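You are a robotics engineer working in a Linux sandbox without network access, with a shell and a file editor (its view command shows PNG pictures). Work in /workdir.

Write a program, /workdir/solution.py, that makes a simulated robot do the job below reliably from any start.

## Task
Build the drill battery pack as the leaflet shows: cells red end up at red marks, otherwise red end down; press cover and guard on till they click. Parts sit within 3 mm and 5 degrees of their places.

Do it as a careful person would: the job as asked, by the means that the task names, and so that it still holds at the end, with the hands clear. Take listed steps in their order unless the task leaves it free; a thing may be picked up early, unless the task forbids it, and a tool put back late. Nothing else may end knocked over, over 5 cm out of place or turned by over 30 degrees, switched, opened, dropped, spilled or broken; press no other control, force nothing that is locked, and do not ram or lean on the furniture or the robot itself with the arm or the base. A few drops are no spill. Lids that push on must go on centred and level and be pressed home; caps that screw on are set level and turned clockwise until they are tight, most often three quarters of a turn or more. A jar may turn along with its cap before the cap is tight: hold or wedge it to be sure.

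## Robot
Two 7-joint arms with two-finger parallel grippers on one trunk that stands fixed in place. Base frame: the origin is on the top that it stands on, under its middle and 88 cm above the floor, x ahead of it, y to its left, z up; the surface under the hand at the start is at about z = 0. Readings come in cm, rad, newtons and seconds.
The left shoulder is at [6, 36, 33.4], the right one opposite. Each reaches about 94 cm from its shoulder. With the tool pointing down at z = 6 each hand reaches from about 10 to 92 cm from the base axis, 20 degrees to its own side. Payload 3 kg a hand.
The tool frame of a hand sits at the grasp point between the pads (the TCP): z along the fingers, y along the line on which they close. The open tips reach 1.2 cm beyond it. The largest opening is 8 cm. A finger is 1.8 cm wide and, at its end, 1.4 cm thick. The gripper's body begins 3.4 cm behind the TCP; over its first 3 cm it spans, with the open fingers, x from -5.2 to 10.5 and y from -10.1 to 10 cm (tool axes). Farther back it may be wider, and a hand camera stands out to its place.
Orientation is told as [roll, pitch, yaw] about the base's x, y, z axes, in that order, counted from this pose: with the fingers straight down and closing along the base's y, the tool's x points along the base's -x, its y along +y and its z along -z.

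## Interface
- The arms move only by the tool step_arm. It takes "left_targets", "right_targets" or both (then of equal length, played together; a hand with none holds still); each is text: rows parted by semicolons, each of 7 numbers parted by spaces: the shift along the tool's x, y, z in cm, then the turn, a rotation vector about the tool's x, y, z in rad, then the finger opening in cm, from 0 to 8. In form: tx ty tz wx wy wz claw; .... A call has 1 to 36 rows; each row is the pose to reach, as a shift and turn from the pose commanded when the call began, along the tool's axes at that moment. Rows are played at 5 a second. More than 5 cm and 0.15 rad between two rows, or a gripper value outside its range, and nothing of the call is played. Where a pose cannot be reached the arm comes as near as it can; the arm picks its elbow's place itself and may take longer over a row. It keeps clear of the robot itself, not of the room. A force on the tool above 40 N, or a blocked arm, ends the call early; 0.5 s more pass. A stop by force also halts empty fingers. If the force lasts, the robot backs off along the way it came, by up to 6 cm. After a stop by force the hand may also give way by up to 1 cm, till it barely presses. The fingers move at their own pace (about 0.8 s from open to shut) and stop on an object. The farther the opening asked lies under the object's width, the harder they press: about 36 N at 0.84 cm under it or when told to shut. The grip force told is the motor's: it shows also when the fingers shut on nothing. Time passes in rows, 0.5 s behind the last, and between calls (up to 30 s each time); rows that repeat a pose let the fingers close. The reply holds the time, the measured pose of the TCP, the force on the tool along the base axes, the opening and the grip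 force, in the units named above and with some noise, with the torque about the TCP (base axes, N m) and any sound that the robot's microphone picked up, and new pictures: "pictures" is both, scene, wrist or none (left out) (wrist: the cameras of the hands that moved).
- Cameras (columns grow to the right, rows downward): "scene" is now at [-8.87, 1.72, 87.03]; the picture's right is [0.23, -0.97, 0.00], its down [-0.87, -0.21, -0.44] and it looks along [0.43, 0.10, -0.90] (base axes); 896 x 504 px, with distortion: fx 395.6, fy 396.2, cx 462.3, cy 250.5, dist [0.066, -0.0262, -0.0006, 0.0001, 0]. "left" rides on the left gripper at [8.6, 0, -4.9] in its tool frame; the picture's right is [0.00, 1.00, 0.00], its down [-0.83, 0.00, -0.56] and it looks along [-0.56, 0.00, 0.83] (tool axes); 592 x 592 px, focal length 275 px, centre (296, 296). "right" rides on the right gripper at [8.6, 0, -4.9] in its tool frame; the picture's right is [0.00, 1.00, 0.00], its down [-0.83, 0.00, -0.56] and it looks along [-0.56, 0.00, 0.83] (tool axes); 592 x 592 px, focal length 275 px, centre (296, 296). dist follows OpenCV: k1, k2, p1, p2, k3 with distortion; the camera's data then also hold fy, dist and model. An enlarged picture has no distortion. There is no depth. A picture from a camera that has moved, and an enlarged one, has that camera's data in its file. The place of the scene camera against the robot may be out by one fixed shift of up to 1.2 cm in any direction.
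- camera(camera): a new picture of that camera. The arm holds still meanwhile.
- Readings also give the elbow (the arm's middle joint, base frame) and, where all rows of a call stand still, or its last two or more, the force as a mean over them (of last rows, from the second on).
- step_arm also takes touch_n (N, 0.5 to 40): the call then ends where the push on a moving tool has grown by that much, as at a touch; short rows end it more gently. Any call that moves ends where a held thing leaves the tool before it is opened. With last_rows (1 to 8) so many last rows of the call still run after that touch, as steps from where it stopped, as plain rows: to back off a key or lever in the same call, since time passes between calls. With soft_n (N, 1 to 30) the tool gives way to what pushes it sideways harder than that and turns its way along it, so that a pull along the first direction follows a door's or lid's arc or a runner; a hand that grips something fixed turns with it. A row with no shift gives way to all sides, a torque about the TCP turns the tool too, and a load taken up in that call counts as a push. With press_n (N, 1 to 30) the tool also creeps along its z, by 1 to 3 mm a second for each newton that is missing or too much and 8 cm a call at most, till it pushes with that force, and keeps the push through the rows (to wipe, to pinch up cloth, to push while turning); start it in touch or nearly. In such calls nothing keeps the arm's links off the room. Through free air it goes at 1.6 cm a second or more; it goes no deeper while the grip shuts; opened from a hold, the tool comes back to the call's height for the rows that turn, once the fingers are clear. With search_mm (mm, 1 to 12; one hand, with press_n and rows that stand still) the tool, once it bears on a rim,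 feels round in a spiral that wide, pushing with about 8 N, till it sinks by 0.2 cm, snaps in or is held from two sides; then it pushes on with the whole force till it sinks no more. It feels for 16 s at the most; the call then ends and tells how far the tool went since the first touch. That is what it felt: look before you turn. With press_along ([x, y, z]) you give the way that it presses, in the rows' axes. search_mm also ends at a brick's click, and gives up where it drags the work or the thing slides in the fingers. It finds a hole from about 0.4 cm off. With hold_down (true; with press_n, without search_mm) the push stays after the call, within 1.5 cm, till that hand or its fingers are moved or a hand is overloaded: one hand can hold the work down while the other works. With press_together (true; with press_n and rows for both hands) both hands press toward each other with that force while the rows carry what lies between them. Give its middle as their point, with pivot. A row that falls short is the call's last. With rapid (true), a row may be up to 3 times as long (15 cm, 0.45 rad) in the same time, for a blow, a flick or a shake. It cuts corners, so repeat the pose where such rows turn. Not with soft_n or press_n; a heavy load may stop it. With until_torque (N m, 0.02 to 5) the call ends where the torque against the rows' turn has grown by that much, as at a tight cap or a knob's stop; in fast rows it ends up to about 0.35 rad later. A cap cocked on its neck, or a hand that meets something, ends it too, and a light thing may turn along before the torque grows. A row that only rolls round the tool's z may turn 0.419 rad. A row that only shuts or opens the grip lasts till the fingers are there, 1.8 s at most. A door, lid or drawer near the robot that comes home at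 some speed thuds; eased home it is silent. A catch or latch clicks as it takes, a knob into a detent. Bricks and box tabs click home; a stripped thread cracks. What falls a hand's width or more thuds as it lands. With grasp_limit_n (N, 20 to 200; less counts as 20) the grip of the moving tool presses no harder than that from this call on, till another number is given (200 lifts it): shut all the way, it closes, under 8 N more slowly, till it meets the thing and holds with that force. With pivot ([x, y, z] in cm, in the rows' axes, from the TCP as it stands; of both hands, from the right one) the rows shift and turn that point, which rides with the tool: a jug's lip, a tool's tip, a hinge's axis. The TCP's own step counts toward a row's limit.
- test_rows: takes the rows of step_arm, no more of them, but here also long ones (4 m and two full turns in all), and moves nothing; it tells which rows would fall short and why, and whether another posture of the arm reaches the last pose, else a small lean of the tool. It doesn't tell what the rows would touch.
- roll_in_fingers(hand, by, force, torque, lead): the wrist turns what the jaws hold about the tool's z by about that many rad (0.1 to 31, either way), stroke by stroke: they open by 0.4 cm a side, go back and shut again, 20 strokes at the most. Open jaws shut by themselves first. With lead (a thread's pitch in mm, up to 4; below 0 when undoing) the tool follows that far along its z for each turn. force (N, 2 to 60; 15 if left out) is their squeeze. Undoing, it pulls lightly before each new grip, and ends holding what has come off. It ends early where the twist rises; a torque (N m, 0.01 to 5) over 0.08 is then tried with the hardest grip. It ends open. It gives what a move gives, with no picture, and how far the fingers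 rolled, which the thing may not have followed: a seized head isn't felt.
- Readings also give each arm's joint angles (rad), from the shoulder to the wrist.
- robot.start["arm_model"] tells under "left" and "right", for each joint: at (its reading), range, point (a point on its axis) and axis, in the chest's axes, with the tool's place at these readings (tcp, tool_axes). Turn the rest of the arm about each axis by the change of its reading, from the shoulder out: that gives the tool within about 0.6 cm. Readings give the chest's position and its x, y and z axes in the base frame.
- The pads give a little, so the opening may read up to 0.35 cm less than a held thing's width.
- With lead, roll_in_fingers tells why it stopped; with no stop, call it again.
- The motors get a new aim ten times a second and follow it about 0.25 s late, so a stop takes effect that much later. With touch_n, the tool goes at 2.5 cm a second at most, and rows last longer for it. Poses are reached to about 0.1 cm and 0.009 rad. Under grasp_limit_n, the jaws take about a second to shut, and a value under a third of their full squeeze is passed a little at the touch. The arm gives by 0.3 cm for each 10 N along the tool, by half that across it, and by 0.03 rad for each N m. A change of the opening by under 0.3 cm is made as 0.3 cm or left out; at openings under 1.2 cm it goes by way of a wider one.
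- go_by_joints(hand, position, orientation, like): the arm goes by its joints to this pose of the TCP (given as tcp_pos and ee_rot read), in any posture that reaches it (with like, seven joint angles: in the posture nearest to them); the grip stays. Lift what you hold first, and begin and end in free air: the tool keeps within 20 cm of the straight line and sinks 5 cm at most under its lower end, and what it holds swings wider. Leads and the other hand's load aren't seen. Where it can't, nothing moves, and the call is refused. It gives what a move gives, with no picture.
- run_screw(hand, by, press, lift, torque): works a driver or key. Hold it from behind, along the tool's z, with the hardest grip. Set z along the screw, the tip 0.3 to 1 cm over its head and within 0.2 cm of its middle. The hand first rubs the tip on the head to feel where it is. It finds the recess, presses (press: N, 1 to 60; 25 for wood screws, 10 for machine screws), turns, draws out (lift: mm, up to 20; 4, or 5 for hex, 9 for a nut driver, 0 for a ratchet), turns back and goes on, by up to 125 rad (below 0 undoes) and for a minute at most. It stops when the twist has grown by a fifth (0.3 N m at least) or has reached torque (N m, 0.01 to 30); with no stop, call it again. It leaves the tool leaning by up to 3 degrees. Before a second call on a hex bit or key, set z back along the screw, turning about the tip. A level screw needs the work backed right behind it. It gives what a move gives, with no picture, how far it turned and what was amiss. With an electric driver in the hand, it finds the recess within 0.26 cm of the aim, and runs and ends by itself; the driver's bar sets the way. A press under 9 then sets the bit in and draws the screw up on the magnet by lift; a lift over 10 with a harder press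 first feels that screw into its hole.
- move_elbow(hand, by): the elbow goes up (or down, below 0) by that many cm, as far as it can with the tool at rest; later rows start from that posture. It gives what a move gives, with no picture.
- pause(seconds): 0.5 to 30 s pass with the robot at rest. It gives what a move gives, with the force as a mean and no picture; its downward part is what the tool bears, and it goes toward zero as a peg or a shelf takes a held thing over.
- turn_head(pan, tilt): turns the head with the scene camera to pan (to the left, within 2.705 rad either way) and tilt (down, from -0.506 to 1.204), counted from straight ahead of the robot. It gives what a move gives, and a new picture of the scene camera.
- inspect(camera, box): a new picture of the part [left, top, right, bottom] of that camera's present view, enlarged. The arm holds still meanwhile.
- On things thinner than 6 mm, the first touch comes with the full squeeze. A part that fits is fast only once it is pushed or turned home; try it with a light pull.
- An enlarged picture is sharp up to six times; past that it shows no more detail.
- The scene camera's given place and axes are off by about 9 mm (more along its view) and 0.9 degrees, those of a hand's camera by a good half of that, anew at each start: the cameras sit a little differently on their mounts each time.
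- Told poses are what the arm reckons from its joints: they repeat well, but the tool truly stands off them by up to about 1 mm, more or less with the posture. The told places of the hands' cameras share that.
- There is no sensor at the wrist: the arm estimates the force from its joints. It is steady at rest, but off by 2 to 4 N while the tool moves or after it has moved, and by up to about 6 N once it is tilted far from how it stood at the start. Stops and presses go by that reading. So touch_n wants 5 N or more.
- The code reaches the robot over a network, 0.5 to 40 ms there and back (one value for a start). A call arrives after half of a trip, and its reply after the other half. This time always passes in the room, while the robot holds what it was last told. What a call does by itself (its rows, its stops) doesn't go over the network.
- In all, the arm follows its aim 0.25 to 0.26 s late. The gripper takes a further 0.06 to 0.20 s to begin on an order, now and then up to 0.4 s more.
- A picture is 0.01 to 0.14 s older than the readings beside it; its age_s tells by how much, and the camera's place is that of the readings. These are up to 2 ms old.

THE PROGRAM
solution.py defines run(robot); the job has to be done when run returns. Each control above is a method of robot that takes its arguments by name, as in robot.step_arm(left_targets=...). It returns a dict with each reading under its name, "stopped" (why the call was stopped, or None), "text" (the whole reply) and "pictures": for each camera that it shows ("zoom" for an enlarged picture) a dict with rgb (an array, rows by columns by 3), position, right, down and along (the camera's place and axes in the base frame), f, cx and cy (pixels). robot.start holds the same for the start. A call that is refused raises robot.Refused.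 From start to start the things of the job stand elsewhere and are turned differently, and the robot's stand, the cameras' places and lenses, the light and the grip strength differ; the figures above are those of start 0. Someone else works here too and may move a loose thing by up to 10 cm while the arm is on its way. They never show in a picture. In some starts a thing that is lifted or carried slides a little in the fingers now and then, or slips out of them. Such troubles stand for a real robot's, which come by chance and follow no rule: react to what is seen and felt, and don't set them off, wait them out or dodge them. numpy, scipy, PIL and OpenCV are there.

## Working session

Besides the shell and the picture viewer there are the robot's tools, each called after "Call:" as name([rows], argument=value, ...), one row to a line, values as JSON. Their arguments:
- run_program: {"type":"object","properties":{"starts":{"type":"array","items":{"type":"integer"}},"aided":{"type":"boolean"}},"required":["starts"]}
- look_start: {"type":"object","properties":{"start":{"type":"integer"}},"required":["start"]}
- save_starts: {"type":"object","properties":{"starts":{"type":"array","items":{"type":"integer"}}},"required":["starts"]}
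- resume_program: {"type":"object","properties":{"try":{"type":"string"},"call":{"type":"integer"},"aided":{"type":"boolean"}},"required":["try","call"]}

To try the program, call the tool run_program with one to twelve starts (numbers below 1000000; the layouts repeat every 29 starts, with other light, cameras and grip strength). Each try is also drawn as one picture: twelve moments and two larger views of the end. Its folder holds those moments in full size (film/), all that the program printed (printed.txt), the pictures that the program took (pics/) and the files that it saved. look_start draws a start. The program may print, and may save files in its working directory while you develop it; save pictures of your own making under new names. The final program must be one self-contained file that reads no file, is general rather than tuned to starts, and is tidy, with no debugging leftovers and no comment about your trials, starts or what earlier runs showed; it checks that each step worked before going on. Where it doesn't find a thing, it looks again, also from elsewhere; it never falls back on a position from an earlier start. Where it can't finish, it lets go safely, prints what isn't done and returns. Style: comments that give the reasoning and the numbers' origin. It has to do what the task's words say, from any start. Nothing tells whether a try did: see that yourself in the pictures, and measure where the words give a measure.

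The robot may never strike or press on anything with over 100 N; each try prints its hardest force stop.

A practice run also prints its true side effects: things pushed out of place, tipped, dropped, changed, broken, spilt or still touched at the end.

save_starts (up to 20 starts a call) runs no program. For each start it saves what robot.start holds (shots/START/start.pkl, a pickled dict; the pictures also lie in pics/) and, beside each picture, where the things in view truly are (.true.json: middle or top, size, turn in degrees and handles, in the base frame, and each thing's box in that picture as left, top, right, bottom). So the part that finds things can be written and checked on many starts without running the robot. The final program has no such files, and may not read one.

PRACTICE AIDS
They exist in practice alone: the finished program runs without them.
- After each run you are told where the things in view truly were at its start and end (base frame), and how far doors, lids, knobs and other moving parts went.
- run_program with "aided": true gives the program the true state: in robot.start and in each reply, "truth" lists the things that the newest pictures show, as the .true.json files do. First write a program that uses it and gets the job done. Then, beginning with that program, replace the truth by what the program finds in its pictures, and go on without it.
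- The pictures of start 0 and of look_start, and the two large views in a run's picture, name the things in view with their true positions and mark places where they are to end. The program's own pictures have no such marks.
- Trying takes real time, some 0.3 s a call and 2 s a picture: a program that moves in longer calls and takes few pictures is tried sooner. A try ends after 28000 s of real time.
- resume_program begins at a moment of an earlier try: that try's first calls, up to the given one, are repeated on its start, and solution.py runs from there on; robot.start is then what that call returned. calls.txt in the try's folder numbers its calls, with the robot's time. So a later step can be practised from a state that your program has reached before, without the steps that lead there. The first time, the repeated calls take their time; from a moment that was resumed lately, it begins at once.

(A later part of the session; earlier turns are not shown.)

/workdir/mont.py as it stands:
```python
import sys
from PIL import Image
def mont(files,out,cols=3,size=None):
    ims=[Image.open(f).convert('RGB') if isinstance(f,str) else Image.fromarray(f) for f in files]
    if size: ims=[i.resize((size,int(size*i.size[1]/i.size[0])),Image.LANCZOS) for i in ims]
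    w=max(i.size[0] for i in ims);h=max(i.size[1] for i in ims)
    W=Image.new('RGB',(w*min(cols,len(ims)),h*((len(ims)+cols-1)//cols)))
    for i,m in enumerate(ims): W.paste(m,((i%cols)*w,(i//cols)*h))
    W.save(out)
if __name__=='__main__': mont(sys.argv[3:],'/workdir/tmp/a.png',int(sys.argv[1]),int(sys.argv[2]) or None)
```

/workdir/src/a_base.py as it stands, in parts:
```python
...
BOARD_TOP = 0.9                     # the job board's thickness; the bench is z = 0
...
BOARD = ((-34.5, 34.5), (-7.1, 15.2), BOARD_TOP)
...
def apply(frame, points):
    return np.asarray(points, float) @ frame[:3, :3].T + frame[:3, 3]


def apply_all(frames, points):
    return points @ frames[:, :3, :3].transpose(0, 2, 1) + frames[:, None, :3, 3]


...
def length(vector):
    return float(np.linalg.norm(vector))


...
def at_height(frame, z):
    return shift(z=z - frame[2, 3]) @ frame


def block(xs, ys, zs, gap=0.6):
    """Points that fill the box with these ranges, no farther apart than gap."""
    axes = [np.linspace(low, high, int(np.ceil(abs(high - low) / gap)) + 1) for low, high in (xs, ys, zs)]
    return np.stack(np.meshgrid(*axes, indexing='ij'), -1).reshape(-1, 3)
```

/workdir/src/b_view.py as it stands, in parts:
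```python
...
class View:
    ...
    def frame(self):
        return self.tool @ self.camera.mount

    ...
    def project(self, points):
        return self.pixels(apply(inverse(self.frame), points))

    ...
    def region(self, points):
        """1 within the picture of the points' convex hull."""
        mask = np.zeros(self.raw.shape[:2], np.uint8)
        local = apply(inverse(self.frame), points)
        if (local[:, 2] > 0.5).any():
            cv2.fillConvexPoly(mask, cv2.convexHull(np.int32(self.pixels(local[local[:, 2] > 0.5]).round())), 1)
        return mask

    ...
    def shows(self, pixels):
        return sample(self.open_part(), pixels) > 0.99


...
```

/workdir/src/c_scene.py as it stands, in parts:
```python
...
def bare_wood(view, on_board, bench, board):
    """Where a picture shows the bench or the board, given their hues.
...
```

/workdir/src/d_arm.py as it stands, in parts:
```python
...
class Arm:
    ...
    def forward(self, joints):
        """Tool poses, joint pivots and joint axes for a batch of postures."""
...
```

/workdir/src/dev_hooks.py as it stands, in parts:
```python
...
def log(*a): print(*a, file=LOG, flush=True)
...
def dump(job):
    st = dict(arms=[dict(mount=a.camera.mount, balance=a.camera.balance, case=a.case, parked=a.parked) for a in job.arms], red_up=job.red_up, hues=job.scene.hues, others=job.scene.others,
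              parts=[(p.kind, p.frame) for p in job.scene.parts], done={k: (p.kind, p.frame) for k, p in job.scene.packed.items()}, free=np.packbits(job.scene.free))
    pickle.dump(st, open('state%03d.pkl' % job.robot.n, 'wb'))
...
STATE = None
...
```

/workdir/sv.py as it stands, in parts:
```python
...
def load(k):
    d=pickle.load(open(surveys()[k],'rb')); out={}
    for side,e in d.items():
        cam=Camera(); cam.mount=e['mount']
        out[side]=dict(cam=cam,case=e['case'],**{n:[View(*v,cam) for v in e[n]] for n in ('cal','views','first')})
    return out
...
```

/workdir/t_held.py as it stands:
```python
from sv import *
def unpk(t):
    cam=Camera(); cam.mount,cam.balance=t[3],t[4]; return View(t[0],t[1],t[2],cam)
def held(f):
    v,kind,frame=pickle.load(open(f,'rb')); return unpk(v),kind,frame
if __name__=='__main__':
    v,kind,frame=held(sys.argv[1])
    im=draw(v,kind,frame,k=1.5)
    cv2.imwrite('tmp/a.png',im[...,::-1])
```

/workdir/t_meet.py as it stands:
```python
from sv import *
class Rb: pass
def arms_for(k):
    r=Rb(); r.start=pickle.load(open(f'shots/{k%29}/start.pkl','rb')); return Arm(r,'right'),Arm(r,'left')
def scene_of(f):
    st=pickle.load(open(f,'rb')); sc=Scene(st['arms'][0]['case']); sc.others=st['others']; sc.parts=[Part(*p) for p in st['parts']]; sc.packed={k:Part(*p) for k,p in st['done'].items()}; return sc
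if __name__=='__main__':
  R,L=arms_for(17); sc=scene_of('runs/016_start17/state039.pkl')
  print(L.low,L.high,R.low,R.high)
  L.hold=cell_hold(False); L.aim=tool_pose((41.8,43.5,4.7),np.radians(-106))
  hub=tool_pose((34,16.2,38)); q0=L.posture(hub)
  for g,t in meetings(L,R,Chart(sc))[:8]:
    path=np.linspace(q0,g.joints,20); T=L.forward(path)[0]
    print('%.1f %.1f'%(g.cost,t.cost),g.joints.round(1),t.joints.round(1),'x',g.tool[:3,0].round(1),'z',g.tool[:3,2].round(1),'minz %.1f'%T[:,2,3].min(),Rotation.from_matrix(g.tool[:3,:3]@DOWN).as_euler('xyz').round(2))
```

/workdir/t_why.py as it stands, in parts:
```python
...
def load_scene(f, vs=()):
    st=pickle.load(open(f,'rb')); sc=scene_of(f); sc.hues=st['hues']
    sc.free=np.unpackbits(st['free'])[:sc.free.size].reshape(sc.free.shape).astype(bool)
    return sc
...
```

View /workdir/tmp/a.png

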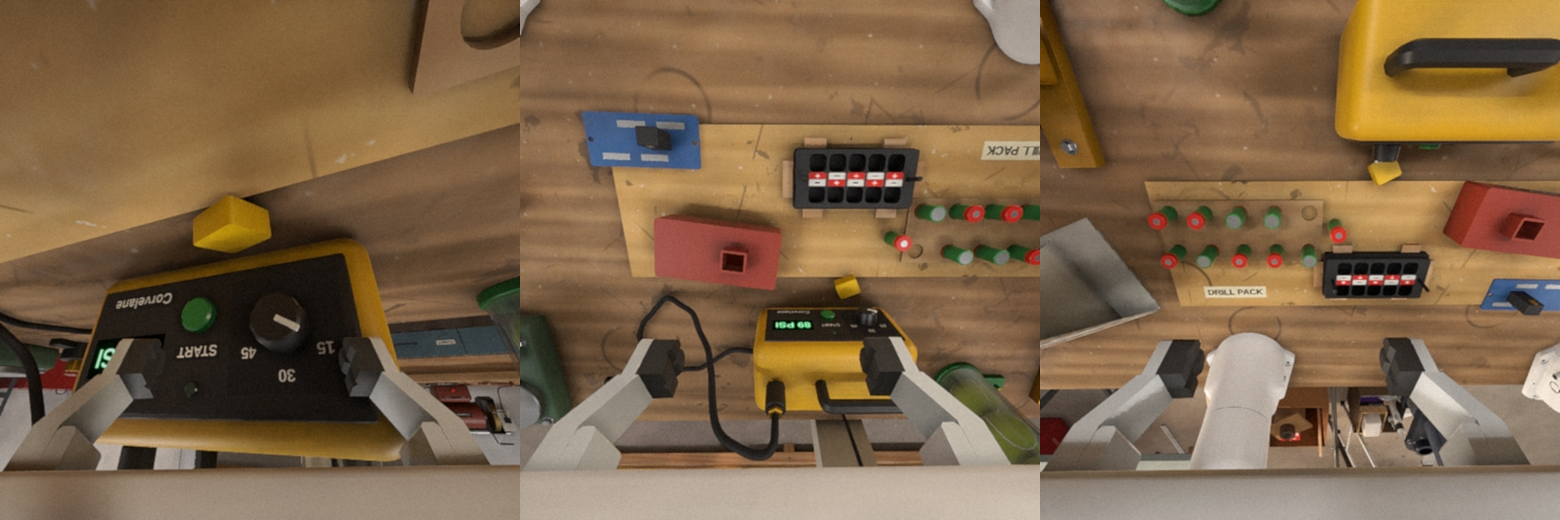

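```bash
cd /workdir && cat t_why.py | head -30; cat > t_mask.py <<'E'
# t_mask.py RUNDIR VIEWS STATE x y z : crops round a point with the wood mask
from t_why import *
from mont import mont
def crops(d,vf,sf,p,half=4):
    vs=[unpk(e) for e in pickle.load(open(f'{d}/views{vf}.pkl','rb'))]; sc=load_scene(f'{d}/state{sf}.pkl')
    board = apply(at_height(sc.case, BOARD_TOP), block(*BOARD[:2], (0, 0), 1)); out=[]
    for v in vs:
        c=v.project(np.array(p))
        if not v.shows(c): continue
        r=int(half*v.focal/length(v.frame[:3,3]-p)); clear=bare_wood(v, v.region(board) > 0, *sc.hues)
        cl=cv2.morphologyEx(np.uint8(clear), cv2.MORPH_CLOSE, np.ones((5, 5)))
        im=v.raw.copy(); im2=im.copy(); im2[cl>0]=(0,90,255); im2[clear]=(0,255,255)
        f=lambda im: cv2.resize(cv2.getRectSubPix(im,(2*r,2*r),(float(c[0]),float(c[1]))),(170,170),interpolation=cv2.INTER_NEAREST)
        out.append(np.vstack([f(im),f(im2)]))
    mont(out,'tmp/a.png',8)
if __name__=='__main__':
    a=sys.argv; crops(a[1],a[2],a[3],[float(x) for x in a[4:7]])
E
python t_mask.py runs/026_start119 040 040 47.2 15.5 6
```

```text
# t_why.py state.pkl x y [views.pkl...] : why no hand can take the part near x,y ; draws height map
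from t_meet import *
from t_held import unpk
def load_scene(f, vs=()):
    st=pickle.load(open(f,'rb')); sc=scene_of(f); sc.hues=st['hues']
    sc.free=np.unpackbits(st['free'])[:sc.free.size].reshape(sc.free.shape).astype(bool)
    return sc
def hmap(sc,x,y,half=14,k=4,extra=None):
    i,j=((np.array([x,y])-CORNER)/sc.GRAIN).astype(int); n=int(half/sc.GRAIN)
    H=np.pad(sc.others,n)[i:i+2*n,j:j+2*n]
    im=cv2.applyColorMap(np.uint8(np.clip(H/20,0,1)*255),cv2.COLORMAP_JET)[:,:,::-1].copy(); im[H==0]=255
    im=cv2.resize(im,None,fx=k,fy=k,interpolation=cv2.INTER_NEAREST)
    def put(P,col):
        for p in P:
            u=((p[:2]-CORNER)/sc.GRAIN-(i-n,j-n)+.5)*k; cv2.circle(im,(int(u[1]),int(u[0])),1,col,-1)
    for p in sc.parts: put(apply(p.frame,skin(p.kind,.3)),(0,0,0))
    if extra is not None: put(extra,(255,0,255))
    return im[::-1,::-1].copy()
def why(sc,part,arms):
    ch=Chart(sc)
    for hold in holds(part):
        for arm in arms:
            tools=np.reshape(alike(part,hold.gap),(-1,4,4))@inverse(hold.frame)
            f=ch.room(apply_all(tools,finger_points(hold.width+hold.gap)),0); h=ch.room(apply_all(tools,HAND_POINTS))
            k=np.argmax(np.minimum(f,h)); j=arm.posture(tools[k])
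            s=best_stand(arm,hold,alike(part,hold.gap),hold.width+hold.gap,ch)
            if hold.gap==WIDE or s.arm: print(arm.side[0],'z',tools[k][:3,2].round(2),'gap',hold.gap,'fing',f[k],'hand',h[k],'strain',None if j is None else round(float(arm.strain(j[None])[0]),1),'link',None if j is None else ch.room(arm.link_points(j[None]))[0],'cost %.1f'%s.cost)
if __name__=='__main__':
    f=sys.argv[1]; x,y=map(float,sys.argv[2:4]); sc=load_scene(f); arms=arms_for(int(f.split('start')[1].split('/')[0]))
    part=min(sc.parts,key=lambda p:length(p.frame[:2,3]-(x,y)))
```

View /workdir/tmp/a.png

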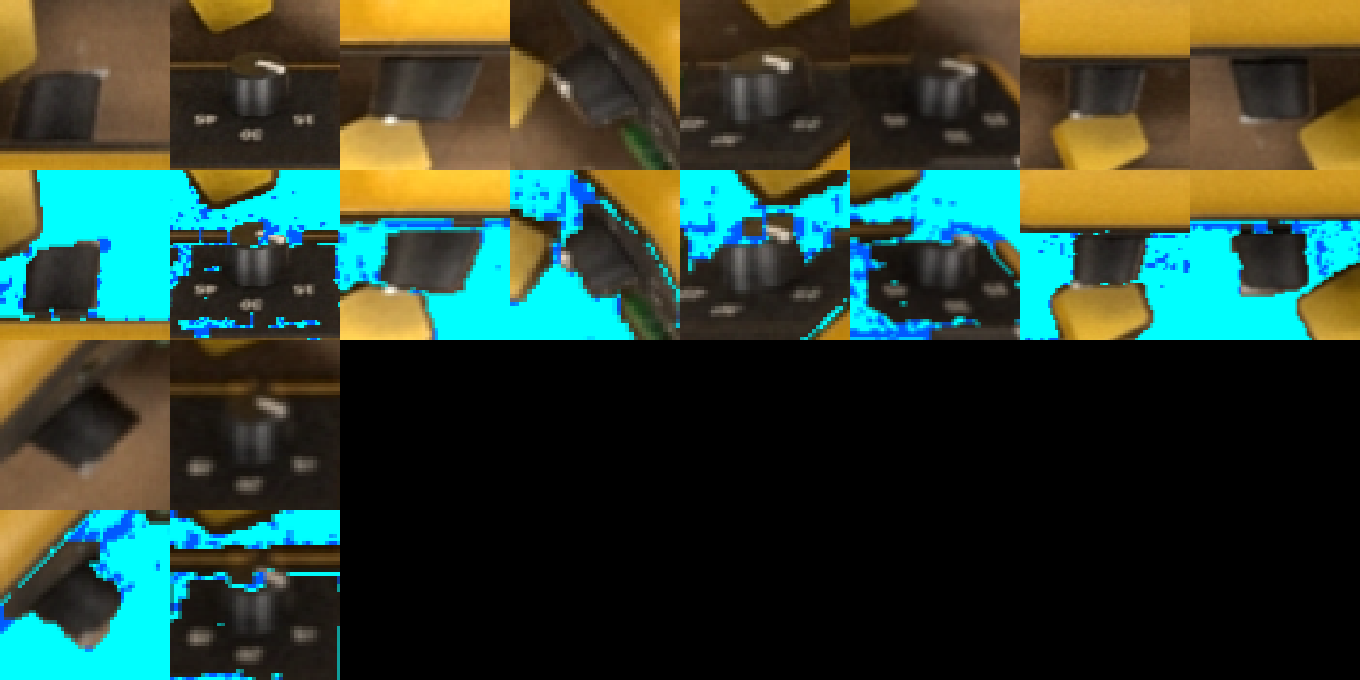

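```bash
cd /workdir
cat t_meet.py | head -24; cat > t_self.py <<'E'
from t_why import *
import re
def num(s): return np.array([float(x) for x in s.split()])
def skel(a,q):
    t,p,ax=a.forward(np.atleast_2d(q)); return t,p,ax
def seg(P,a,b):
    d=b-a; t=np.clip(((P-a)@d)/(d@d),0,1); return np.linalg.norm(P-a-t[...,None]*d,axis=-1)
rows=[]
for f in sorted(glob.glob('runs/0[12]*_start*/log.txt')):
    if int(f[5:8])<16: continue
    k=int(f.split('start')[1].split('/')[0]); arms={a.side[0]:a for a in arms_for(k)}; q={s:None for s in 'lr'}; T=dict(q)
    for l in open(f):
        m=re.match(r'  #(\d+) \S+ (go_b|step) (\w) \[(.*?)\] o.*? q \[(.*?)\](.*)',l)
        if m:
            s=m[3]; new=num(m[5]); o='l' if s=='r' else 'r'
            if q[s] is not None and q[o] is not None: rows.append((f,m[1],s,m[2]+('X' if 'meet the other' in m[6] else 'B' if 'out of reach' in m[6] else ''),q[s],new,q[o],T[s],num(m[4]),T[o]))
            q[s]=new; T[s]=num(m[4]); continue
        m=re.match(r'  go_by_joints REFUSED (.*?) (left|right) \[(.*?)\] \[(.*?)\] \[(.*?)\]',l)
        if m and 'no way' in m[1]:
            s=m[2][0]; o='l' if s=='r' else 'r'
            if q[s] is not None and q[o] is not None: rows.append((f,'-',s,'REF',q[s],num(m[5]),q[o],T[s],num(m[3]),T[o]))
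pickle.dump(rows,open('tmp/self.pkl','wb')); print(len(rows),{t:sum(r[3]==t for r in rows) for t in set(r[3] for r in rows)})
E
python t_self.py; python - <<'E'
import pickle,numpy as np
np.set_printoptions(precision=1,suppress=True,linewidth=200)
s=pickle.load(open('/workdir/shots/0/start.pkl','rb'))
m=s['arm_model']['left']; print(np.array(m['point'])); print(np.array(m['axis'])); print(np.array(m['range']).T.round(2).tolist())
E
```

```text
from sv import *
class Rb: pass
def arms_for(k):
    r=Rb(); r.start=pickle.load(open(f'shots/{k%29}/start.pkl','rb')); return Arm(r,'right'),Arm(r,'left')
def scene_of(f):
    st=pickle.load(open(f,'rb')); sc=Scene(st['arms'][0]['case']); sc.others=st['others']; sc.parts=[Part(*p) for p in st['parts']]; sc.packed={k:Part(*p) for k,p in st['done'].items()}; return sc
if __name__=='__main__':
  R,L=arms_for(17); sc=scene_of('runs/016_start17/state039.pkl')
  print(L.low,L.high,R.low,R.high)
  L.hold=cell_hold(False); L.aim=tool_pose((41.8,43.5,4.7),np.radians(-106))
  hub=tool_pose((34,16.2,38)); q0=L.posture(hub)
  for g,t in meetings(L,R,Chart(sc))[:8]:
    path=np.linspace(q0,g.joints,20); T=L.forward(path)[0]
    print('%.1f %.1f'%(g.cost,t.cost),g.joints.round(1),t.joints.round(1),'x',g.tool[:3,0].round(1),'z',g.tool[:3,2].round(1),'minz %.1f'%T[:,2,3].min(),Rotation.from_matrix(g.tool[:3,:3]@DOWN).as_euler('xyz').round(2))
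2204 {'step': 995, 'stepX': 8, 'stepB': 8, 'REF': 58, 'go_b': 1135}
[[ 6.  36.   0. ]
 [ 6.  36.   0. ]
 [-6.8 30.7 28.4]
 [-0.  33.7 32. ]
 [35.1 49.  23.4]
 [35.1 49.  23.4]
 [43.2 52.5 12.7]]
[[ 0.   0.  -1. ]
 [-0.4  0.9  0. ]
 [ 0.4  0.2 -0.9]
 [-0.4  0.9 -0. ]
 [-0.8 -0.4  0.4]
 [-0.4  0.9 -0. ]
 [-0.   0.   1. ]]
[[-2.86, -1.73, -2.86, 0.1, -2.86, -0.58, -3.65], [2.86, 1.73, 2.86, 3.04, 2.86, 3.12, 2.08]]
```

```bash
cd /workdir && cat > t_self2.py <<'E'
from t_why import *
rows=pickle.load(open('tmp/self.pkl','rb')); A={a.side[0]:a for a in arms_for(0)}
def seg(P,a,b):
    d=b-a; t=np.clip(((P-a)@d)/(d@d),0,1); return np.linalg.norm(P-a-t[...,None]*d,axis=-1)
def feats(s,q0,q1,qo,n=9):
    a,o=A[s],A['l' if s=='r' else 'r']; path=np.linspace(q0,q1,n); T,p,ax=a.forward(path); To,po,axo=o.forward(qo[None]); po=po[0]
    col=(po[0]-(0,0,33),po[0]); up=(po[0],po[2])
    pts=dict(wrist=p[:,4],flange=p[:,6],fore=(p[:,3]+p[:,4])/2,hand=apply_all(T,np.array([(0,10,-6),(0,-10,-6),(8.6,0,-5)])))
    out={}
    for k,P in pts.items():
        d=seg(P,*col); out[k]=d.min(-1) if d.ndim>1 else d
    out['ofore']=np.minimum(seg(p[:,4],po[3],po[4]),seg(p[:,6],po[3],po[4]))
    out['owr']=np.minimum(np.linalg.norm(p[:,4]-po[4],axis=1),np.linalg.norm(p[:,6]-po[6],axis=1))
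    return out
res=[]
for f,n,s,t,q0,q1,qo,T0,T1,To in rows:
    if t in('step','stepB'): continue
    F=feats(s,q0,q1,qo)
    if t=='REF' or t=='stepX' or (min(F['wrist'].min(),F['flange'].min())<28 ): res.append((min(F['wrist'].min(),F['flange'].min()),f[5:18],n,s,t,T0.round(0),T1.round(0),' '.join('%s %.0f/%.0f/%.0f'%(k,v[0],v.min(),v[-1]) for k,v in F.items())))
res.sort(key=lambda e:e[0])
for r in res: print('%.1f'%r[0],*r[1:])
E
python t_self2.py | cut -c1-200 > tmp/self.txt; wc -l tmp/self.txt; awk '$5=="REF"||$5=="stepX"|| $1<25.5' tmp/self.txt | awk '!s[$5 $1]++' | head -90
```

```text
155 tmp/self.txt
8.3 026_start118/ 209 r go_b [29. 33. 40.] [30. 32. 30.] wrist 34/18/26 flange 24/8/20 fore 40/32/37 hand 15/6/14 ofore 19/16/24 owr 24/24/29
10.1 016_start17/l 140 r go_b [29. 34. 40.] [26. 18. 22.] wrist 39/22/30 flange 30/10/23 fore 42/38/47 hand 20/6/16 ofore 19/14/34 owr 21/21/44
11.1 026_start124/ 146 r go_b [24. 32. 40.] [24. 32. 40.] wrist 34/22/33 flange 24/11/24 fore 41/34/42 hand 23/11/20 ofore 23/17/19 owr 25/24/24
11.7 026_start124/ 144 r stepX [24. 32. 30.] [24. 32. 18.] wrist 30/16/26 flange 23/12/18 fore 41/33/41 hand 23/12/20 ofore 25/25/33 owr 28/28/36
11.7 026_start124/ 152 r go_b [24. 32. 30.] [ 34. -16.  38.] wrist 27/23/66 flange 15/12/62 fore 40/40/74 hand 7/4/52 ofore 24/22/58 owr 30/30/73
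13.3 026_start124/ - r REF [24. 32. 35.] [24. 32. 16.] wrist 30/17/17 flange 22/13/13 fore 41/32/32 hand 18/16/16 ofore 25/25/35 owr 29/29/44
13.4 026_start124/ 149 r go_b [24. 32. 40.] [24. 32. 40.] wrist 37/24/35 flange 26/13/28 fore 43/36/43 hand 22/8/20 ofore 18/17/23 owr 24/24/25
13.4 026_start124/ - r REF [24. 32. 35.] [24. 32. 22.] wrist 30/19/19 flange 22/13/13 fore 41/35/35 hand 18/16/16 ofore 25/25/27 owr 29/29/34
14.0 026_start136/ 91 r go_b [29. 36. 30.] [30. 10. 30.] wrist 29/24/41 flange 23/14/35 fore 37/37/55 hand 12/7/29 ofore 25/21/40 owr 25/25/49
14.6 026_start124/ 147 r stepX [24. 32. 40.] [24. 32. 18.] wrist 33/19/26 flange 24/15/19 fore 42/34/41 hand 20/12/16 ofore 19/19/33 owr 24/24/36
14.9 016_start17/l 157 r go_b [32. 40. 30.] [26. 16. 30.] wrist 31/22/36 flange 27/15/29 fore 37/35/49 hand 22/9/23 ofore 30/23/34 owr 27/26/42
15.0 026_start136/ - r REF [32. 40. 16.] [26. 16. 16.] wrist 29/23/37 flange 29/15/29 fore 38/38/51 hand 25/5/22 ofore 40/35/46 owr 36/34/54
15.8 026_start124/ 150 r stepX [24. 32. 40.] [24. 32. 18.] wrist 35/20/26 flange 28/16/19 fore 43/34/41 hand 20/8/12 ofore 23/23/33 owr 25/25/36
15.9 019_start16/l 134 r go_b [32. 40. 22.] [26. 16. 22.] wrist 24/19/32 flange 24/16/29 fore 35/34/47 hand 19/9/22 ofore 35/32/38 owr 35/35/47
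16.5 026_start136/ 122 r go_b [32. 45. 30.] [26. 18. 22.] wrist 29/22/31 flange 28/17/25 fore 36/36/47 hand 18/11/20 ofore 30/28/37 owr 22/22/48
16.7 026_start118/ 206 r stepX [29. 33. 30.] [29. 33. 18.] wrist 31/18/26 flange 29/17/22 fore 40/32/38 hand 21/12/16 ofore 29/29/35 owr 30/30/36
17.3 020_start2/lo 130 r go_b [32. 39. 16.] [26. 16. 16.] wrist 23/21/29 flange 22/17/24 fore 33/33/43 hand 13/10/18 ofore 38/37/40 owr 36/36/52
17.3 026_start136/ - r REF [32. 45. 30.] [26. 18. 30.] wrist 29/23/33 flange 28/17/25 fore 36/36/50 hand 18/11/20 ofore 30/25/32 owr 22/22/42
17.9 020_start0/lo 133 r go_b [32. 40. 16.] [26. 16. 16.] wrist 29/22/28 flange 28/18/23 fore 37/36/43 hand 22/10/18 ofore 38/35/38 owr 34/34/48
17.9 026_start118/ - r REF [30.  8. 30.] [29. 45. 16.] wrist 47/18/18 flange 38/19/19 fore 62/28/28 hand 32/13/13 ofore 45/40/40 owr 52/36/39
18.0 026_start118/ - r REF [30.  8. 22.] [29. 45. 22.] wrist 45/18/18 flange 40/19/19 fore 57/29/29 hand 34/13/13 ofore 48/34/34 owr 56/32/33
19.3 026_start119/ - r REF [32. 45. 22.] [26.  8. 22.] wrist 25/22/34 flange 25/19/32 fore 34/34/48 hand 16/15/28 ofore 36/33/38 owr 29/29/48
19.4 020_start2/lo - r REF [26. 18. 16.] [32. 40. 16.] wrist 30/19/19 flange 24/20/21 fore 45/29/29 hand 19/10/12 ofore 40/36/36 owr 51/36/36
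19.5 026_start118/ - r REF [32. 40. 22.] [26. 16. 22.] wrist 23/23/38 flange 21/20/30 fore 34/34/53 hand 15/9/23 ofore 34/33/44 owr 32/32/52
19.7 016_start17/l 83 r go_b [30. 13. 30.] [29. 30. 30.] wrist 42/26/26 flange 35/20/20 fore 56/39/39 hand 27/13/13 ofore 39/26/26 owr 45/32/32
19.9 026_start119/ - r REF [26. 10. 22.] [32. 45. 22.] wrist 38/20/20 flange 32/22/22 fore 54/29/29 hand 26/15/19 ofore 41/32/32 owr 53/28/28
19.9 016_start17/l 90 r go_b [29. 30. 16.] [30. 10. 16.] wrist 24/24/39 flange 20/20/34 fore 38/38/51 hand 12/12/29 ofore 36/36/46 owr 39/39/54
20.0 026_start136/ - r REF [30. 13. 22.] [29. 36. 22.] wrist 36/21/21 flange 29/20/20 fore 51/31/31 hand 23/10/10 ofore 38/30/30 owr 46/34/34
20.2 020_start2/lo - r REF [26. 18. 22.] [32. 40. 22.] wrist 31/21/21 flange 25/20/20 fore 47/31/31 hand 20/10/11 ofore 37/30/30 owr 48/31/31
20.4 026_start136/ - r REF [30. 13. 16.] [29. 36. 16.] wrist 38/21/21 flange 34/20/20 fore 50/31/31 hand 26/10/10 ofore 44/30/30 owr 49/32/32
20.5 026_start118/ - r REF [26. 13. 16.] [29. 33. 16.] wrist 37/21/21 flange 30/20/20 fore 51/33/33 hand 23/13/14 ofore 45/32/32 owr 54/35/35
20.6 026_start118/ - r REF [26. 13. 22.] [29. 33. 22.] wrist 37/21/21 flange 30/21/21 fore 52/33/33 hand 24/13/14 ofore 40/32/32 owr 49/36/36
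20.9 026_start118/ - r REF [ 34. -16.  38.] [29. 45. 30.] wrist 66/21/21 flange 62/22/22 fore 74/31/31 hand 52/22/22 ofore 58/30/30 owr 73/27/27
21.0 026_start119/ 119 r go_b [32. 34. 22.] [26. 18. 22.] wrist 29/26/30 flange 28/21/23 fore 37/37/47 hand 18/13/16 ofore 34/32/34 owr 34/34/44
21.0 026_start118/ - r REF [30.  8. 30.] [29. 45. 30.] wrist 47/22/22 flange 38/21/21 fore 62/32/32 hand 32/14/14 ofore 45/26/26 owr 52/23/23
21.2 026_start118/ 166 r go_b [32. 40. 22.] [ 34. -16.  38.] wrist 23/23/66 flange 21/21/62 fore 34/34/74 hand 15/15/52 ofore 34/32/58 owr 32/31/73
21.2 026_start124/ - r REF [ 34. -16.  38.] [24. 32. 30.] wrist 66/28/28 flange 62/21/21 fore 74/40/40 hand 52/14/14 ofore 58/24/24 owr 73/28/28
21.6 026_start136/ 130 r go_b [25. 18. 30.] [32. 40. 30.] wrist 33/23/23 flange 25/22/22 fore 50/32/32 hand 20/18/18 ofore 32/27/27 owr 42/27/27
21.6 020_start2/lo - r REF [43. 38. 16.] [26. 18. 16.] wrist 28/25/30 flange 30/22/24 fore 35/35/44 hand 23/17/19 ofore 44/39/39 owr 38/38/51
21.8 019_start16/l 126 r go_b [26. 18. 30.] [32. 40. 30.] wrist 33/27/27 flange 24/22/25 fore 50/34/34 hand 18/16/19 ofore 32/26/26 owr 42/25/25
21.9 026_start119/ - r REF [32. 45. 16.] [26.  8. 16.] wrist 28/23/32 flange 28/22/31 fore 34/34/45 hand 19/17/27 ofore 45/39/40 owr 40/40/50
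22.0 026_start124/ 139 r stepX [24. 32. 40.] [24. 32. 33.] wrist 35/30/30 flange 28/22/22 fore 43/41/41 hand 20/14/14 ofore 23/23/25 owr 25/25/29
22.0 026_start124/ - r REF [24. 32. 33.] [24. 32. 30.] wrist 30/30/30 flange 22/22/22 fore 41/41/41 hand 14/11/17 ofore 25/25/25 owr 29/28/28
22.0 026_start124/ 143 r go_b [24. 32. 35.] [24. 32. 30.] wrist 30/30/30 flange 22/22/23 fore 41/41/41 hand 18/18/23 ofore 25/25/25 owr 29/28/28
22.2 020_start0/lo - r REF [26. 18. 22.] [32. 40. 22.] wrist 30/26/27 flange 23/22/28 fore 47/35/35 hand 17/17/22 ofore 34/33/34 owr 44/33/33
22.2 016_start17/l 132 r go_b [26. 21. 38.] [29. 34. 30.] wrist 41/29/29 flange 31/22/22 fore 50/38/38 hand 24/12/12 ofore 34/22/22 owr 36/25/25
22.5 026_start118/ 207 r stepX [29. 33. 18.] [29. 33. 39.] wrist 26/26/38 flange 22/22/29 fore 38/38/43 hand 16/16/20 ofore 35/25/25 owr 36/25/25
22.5 026_start136/ - r REF [25. 18. 16.] [32. 40. 16.] wrist 30/25/26 flange 24/22/29 fore 45/33/33 hand 19/19/24 ofore 40/38/39 owr 51/37/37
22.5 020_start2/lo 115 r go_b [43. 38. 22.] [26. 18. 22.] wrist 29/26/31 flange 30/23/25 fore 36/36/47 hand 23/17/20 ofore 39/36/37 owr 33/33/48
22.6 026_start118/ 84 r go_b [30. 13. 22.] [32. 34. 22.] wrist 39/23/23 flange 34/23/23 fore 53/33/33 hand 27/13/13 ofore 42/32/32 owr 48/34/34
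23.0 020_start0/lo 126 r go_b [26. 18. 30.] [32. 40. 30.] wrist 33/29/30 flange 24/23/29 fore 50/36/36 hand 18/17/22 ofore 32/28/29 owr 42/25/25
23.2 019_start16/l 117 r go_b [40. 16. 16.] [26. 18. 16.] wrist 36/30/30 flange 37/23/23 fore 43/43/45 hand 30/17/17 ofore 45/40/40 owr 49/49/50
23.4 020_start2/lo 138 r go_b [26. 16. 16.] [37.  9. 16.] wrist 28/28/43 flange 23/23/39 fore 43/43/53 hand 19/16/29 ofore 38/38/51 owr 48/48/55
23.6 026_start119/ 133 r go_b [32. 40. 16.] [26. 16. 16.] wrist 29/28/40 flange 28/24/33 fore 38/38/52 hand 18/14/26 ofore 43/42/50 owr 39/38/56
23.7 026_start136/ - r REF [30.  8. 22.] [32. 45. 22.] wrist 41/24/24 flange 36/27/27 fore 55/31/31 hand 32/22/22 ofore 44/34/34 owr 55/29/29
23.8 026_start124/ 112 r go_b [28. 26. 30.] [34.  8. 30.] wrist 31/31/53 flange 24/24/47 fore 44/44/59 hand 16/16/39 ofore 28/28/52 owr 31/31/54
23.8 026_start118/ 208 r stepX [29. 33. 39.] [29. 33. 40.] wrist 38/34/34 flange 29/24/24 fore 43/40/40 hand 20/15/15 ofore 25/19/19 owr 25/24/24
23.9 016_start17/l 113 r go_b [30.  8. 30.] [28. 34. 30.] wrist 46/30/30 flange 41/24/24 fore 59/39/39 hand 34/14/14 ofore 45/24/24 owr 53/25/25
24.1 026_start118/ 216 r go_b [30. 32. 16.] [37. -1. 30.] wrist 27/27/52 flange 24/24/46 fore 38/38/64 hand 18/18/43 ofore 36/36/50 owr 37/37/60
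24.4 026_start119/ - r REF [32. 34. 16.] [26. 18. 16.] wrist 27/26/32 flange 28/24/27 fore 35/35/46 hand 18/16/21 ofore 39/37/40 owr 39/39/47
24.7 026_start119/ - r REF [26. 18. 16.] [32. 40. 16.] wrist 32/26/27 flange 28/25/28 fore 46/35/35 hand 21/15/19 ofore 40/38/39 owr 47/35/35
24.7 026_start136/ 137 r go_b [32. 40. 16.] [ 34. -16.  38.] wrist 29/27/66 flange 29/25/62 fore 38/38/74 hand 25/24/52 ofore 40/33/58 owr 36/34/73
25.1 019_start16/l 210 l go_b [34. 16. 38.] [ 21. -14.  16.] wrist 66/32/32 flange 62/25/25 fore 74/48/48 hand 52/24/24 ofore 58/39/39 owr 73/51/51
25.4 026_start118/ 92 r go_b [32. 34. 30.] [34. 13. 30.] wrist 31/31/47 flange 25/25/40 fore 39/39/53 hand 15/15/32 ofore 25/25/47 owr 24/24/48
25.8 020_start0/lo - r REF [32. 34. 16.] [30. 10. 16.] wrist 26/26/39 flange 26/26/34 fore 35/35/51 hand 16/16/29 ofore 41/41/46 owr 43/43/54
25.9 020_start0/lo - r REF [26. 18. 16.] [32. 40. 16.] wrist 33/26/26 flange 28/26/28 fore 46/33/33 hand 23/21/22 ofore 43/39/39 owr 51/38/38
26.1 026_start118/ - r REF [ 34. -16.  38.] [32. 40. 16.] wrist 66/26/26 flange 62/28/28 fore 74/33/33 hand 52/20/20 ofore 58/41/42 owr 73/39/42
26.4 020_start0/lo - r REF [30. 13. 16.] [32. 34. 16.] wrist 37/26/26 flange 34/27/27 fore 48/34/34 hand 27/17/17 ofore 46/37/37 owr 54/39/39
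39.9 020_start0/lo - r REF [38. -1. 30.] [36.  6. 22.] wrist 67/43/43 flange 60/40/40 fore 69/55/55 hand 52/33/33 ofore 69/48/48 owr 75/55/55
44.9 020_start0/lo - r REF [38. -1. 30.] [36.  6. 16.] wrist 67/47/47 flange 60/45/45 fore 69/55/55 hand 52/38/38 ofore 69/53/53 owr 75/59/59
54.6 025_start89/l - l REF [34.  2. 32.] [38.  9. 30.] wrist 64/60/60 flange 57/55/56 fore 71/69/69 hand 48/45/48 ofore 64/56/56 owr 72/66/66
55.2 025_start89/l - l REF [34.  2. 32.] [38.  9. 22.] wrist 64/57/57 flange 57/55/55 fore 71/66/66 hand 48/46/48 ofore 64/58/58 owr 72/69/69
55.3 025_start89/l - l REF [34.  2. 32.] [38.  9. 16.] wrist 64/57/57 flange 57/55/55 fore 71/64/64 hand 48/47/47 ofore 64/60/60 owr 72/72/72
```

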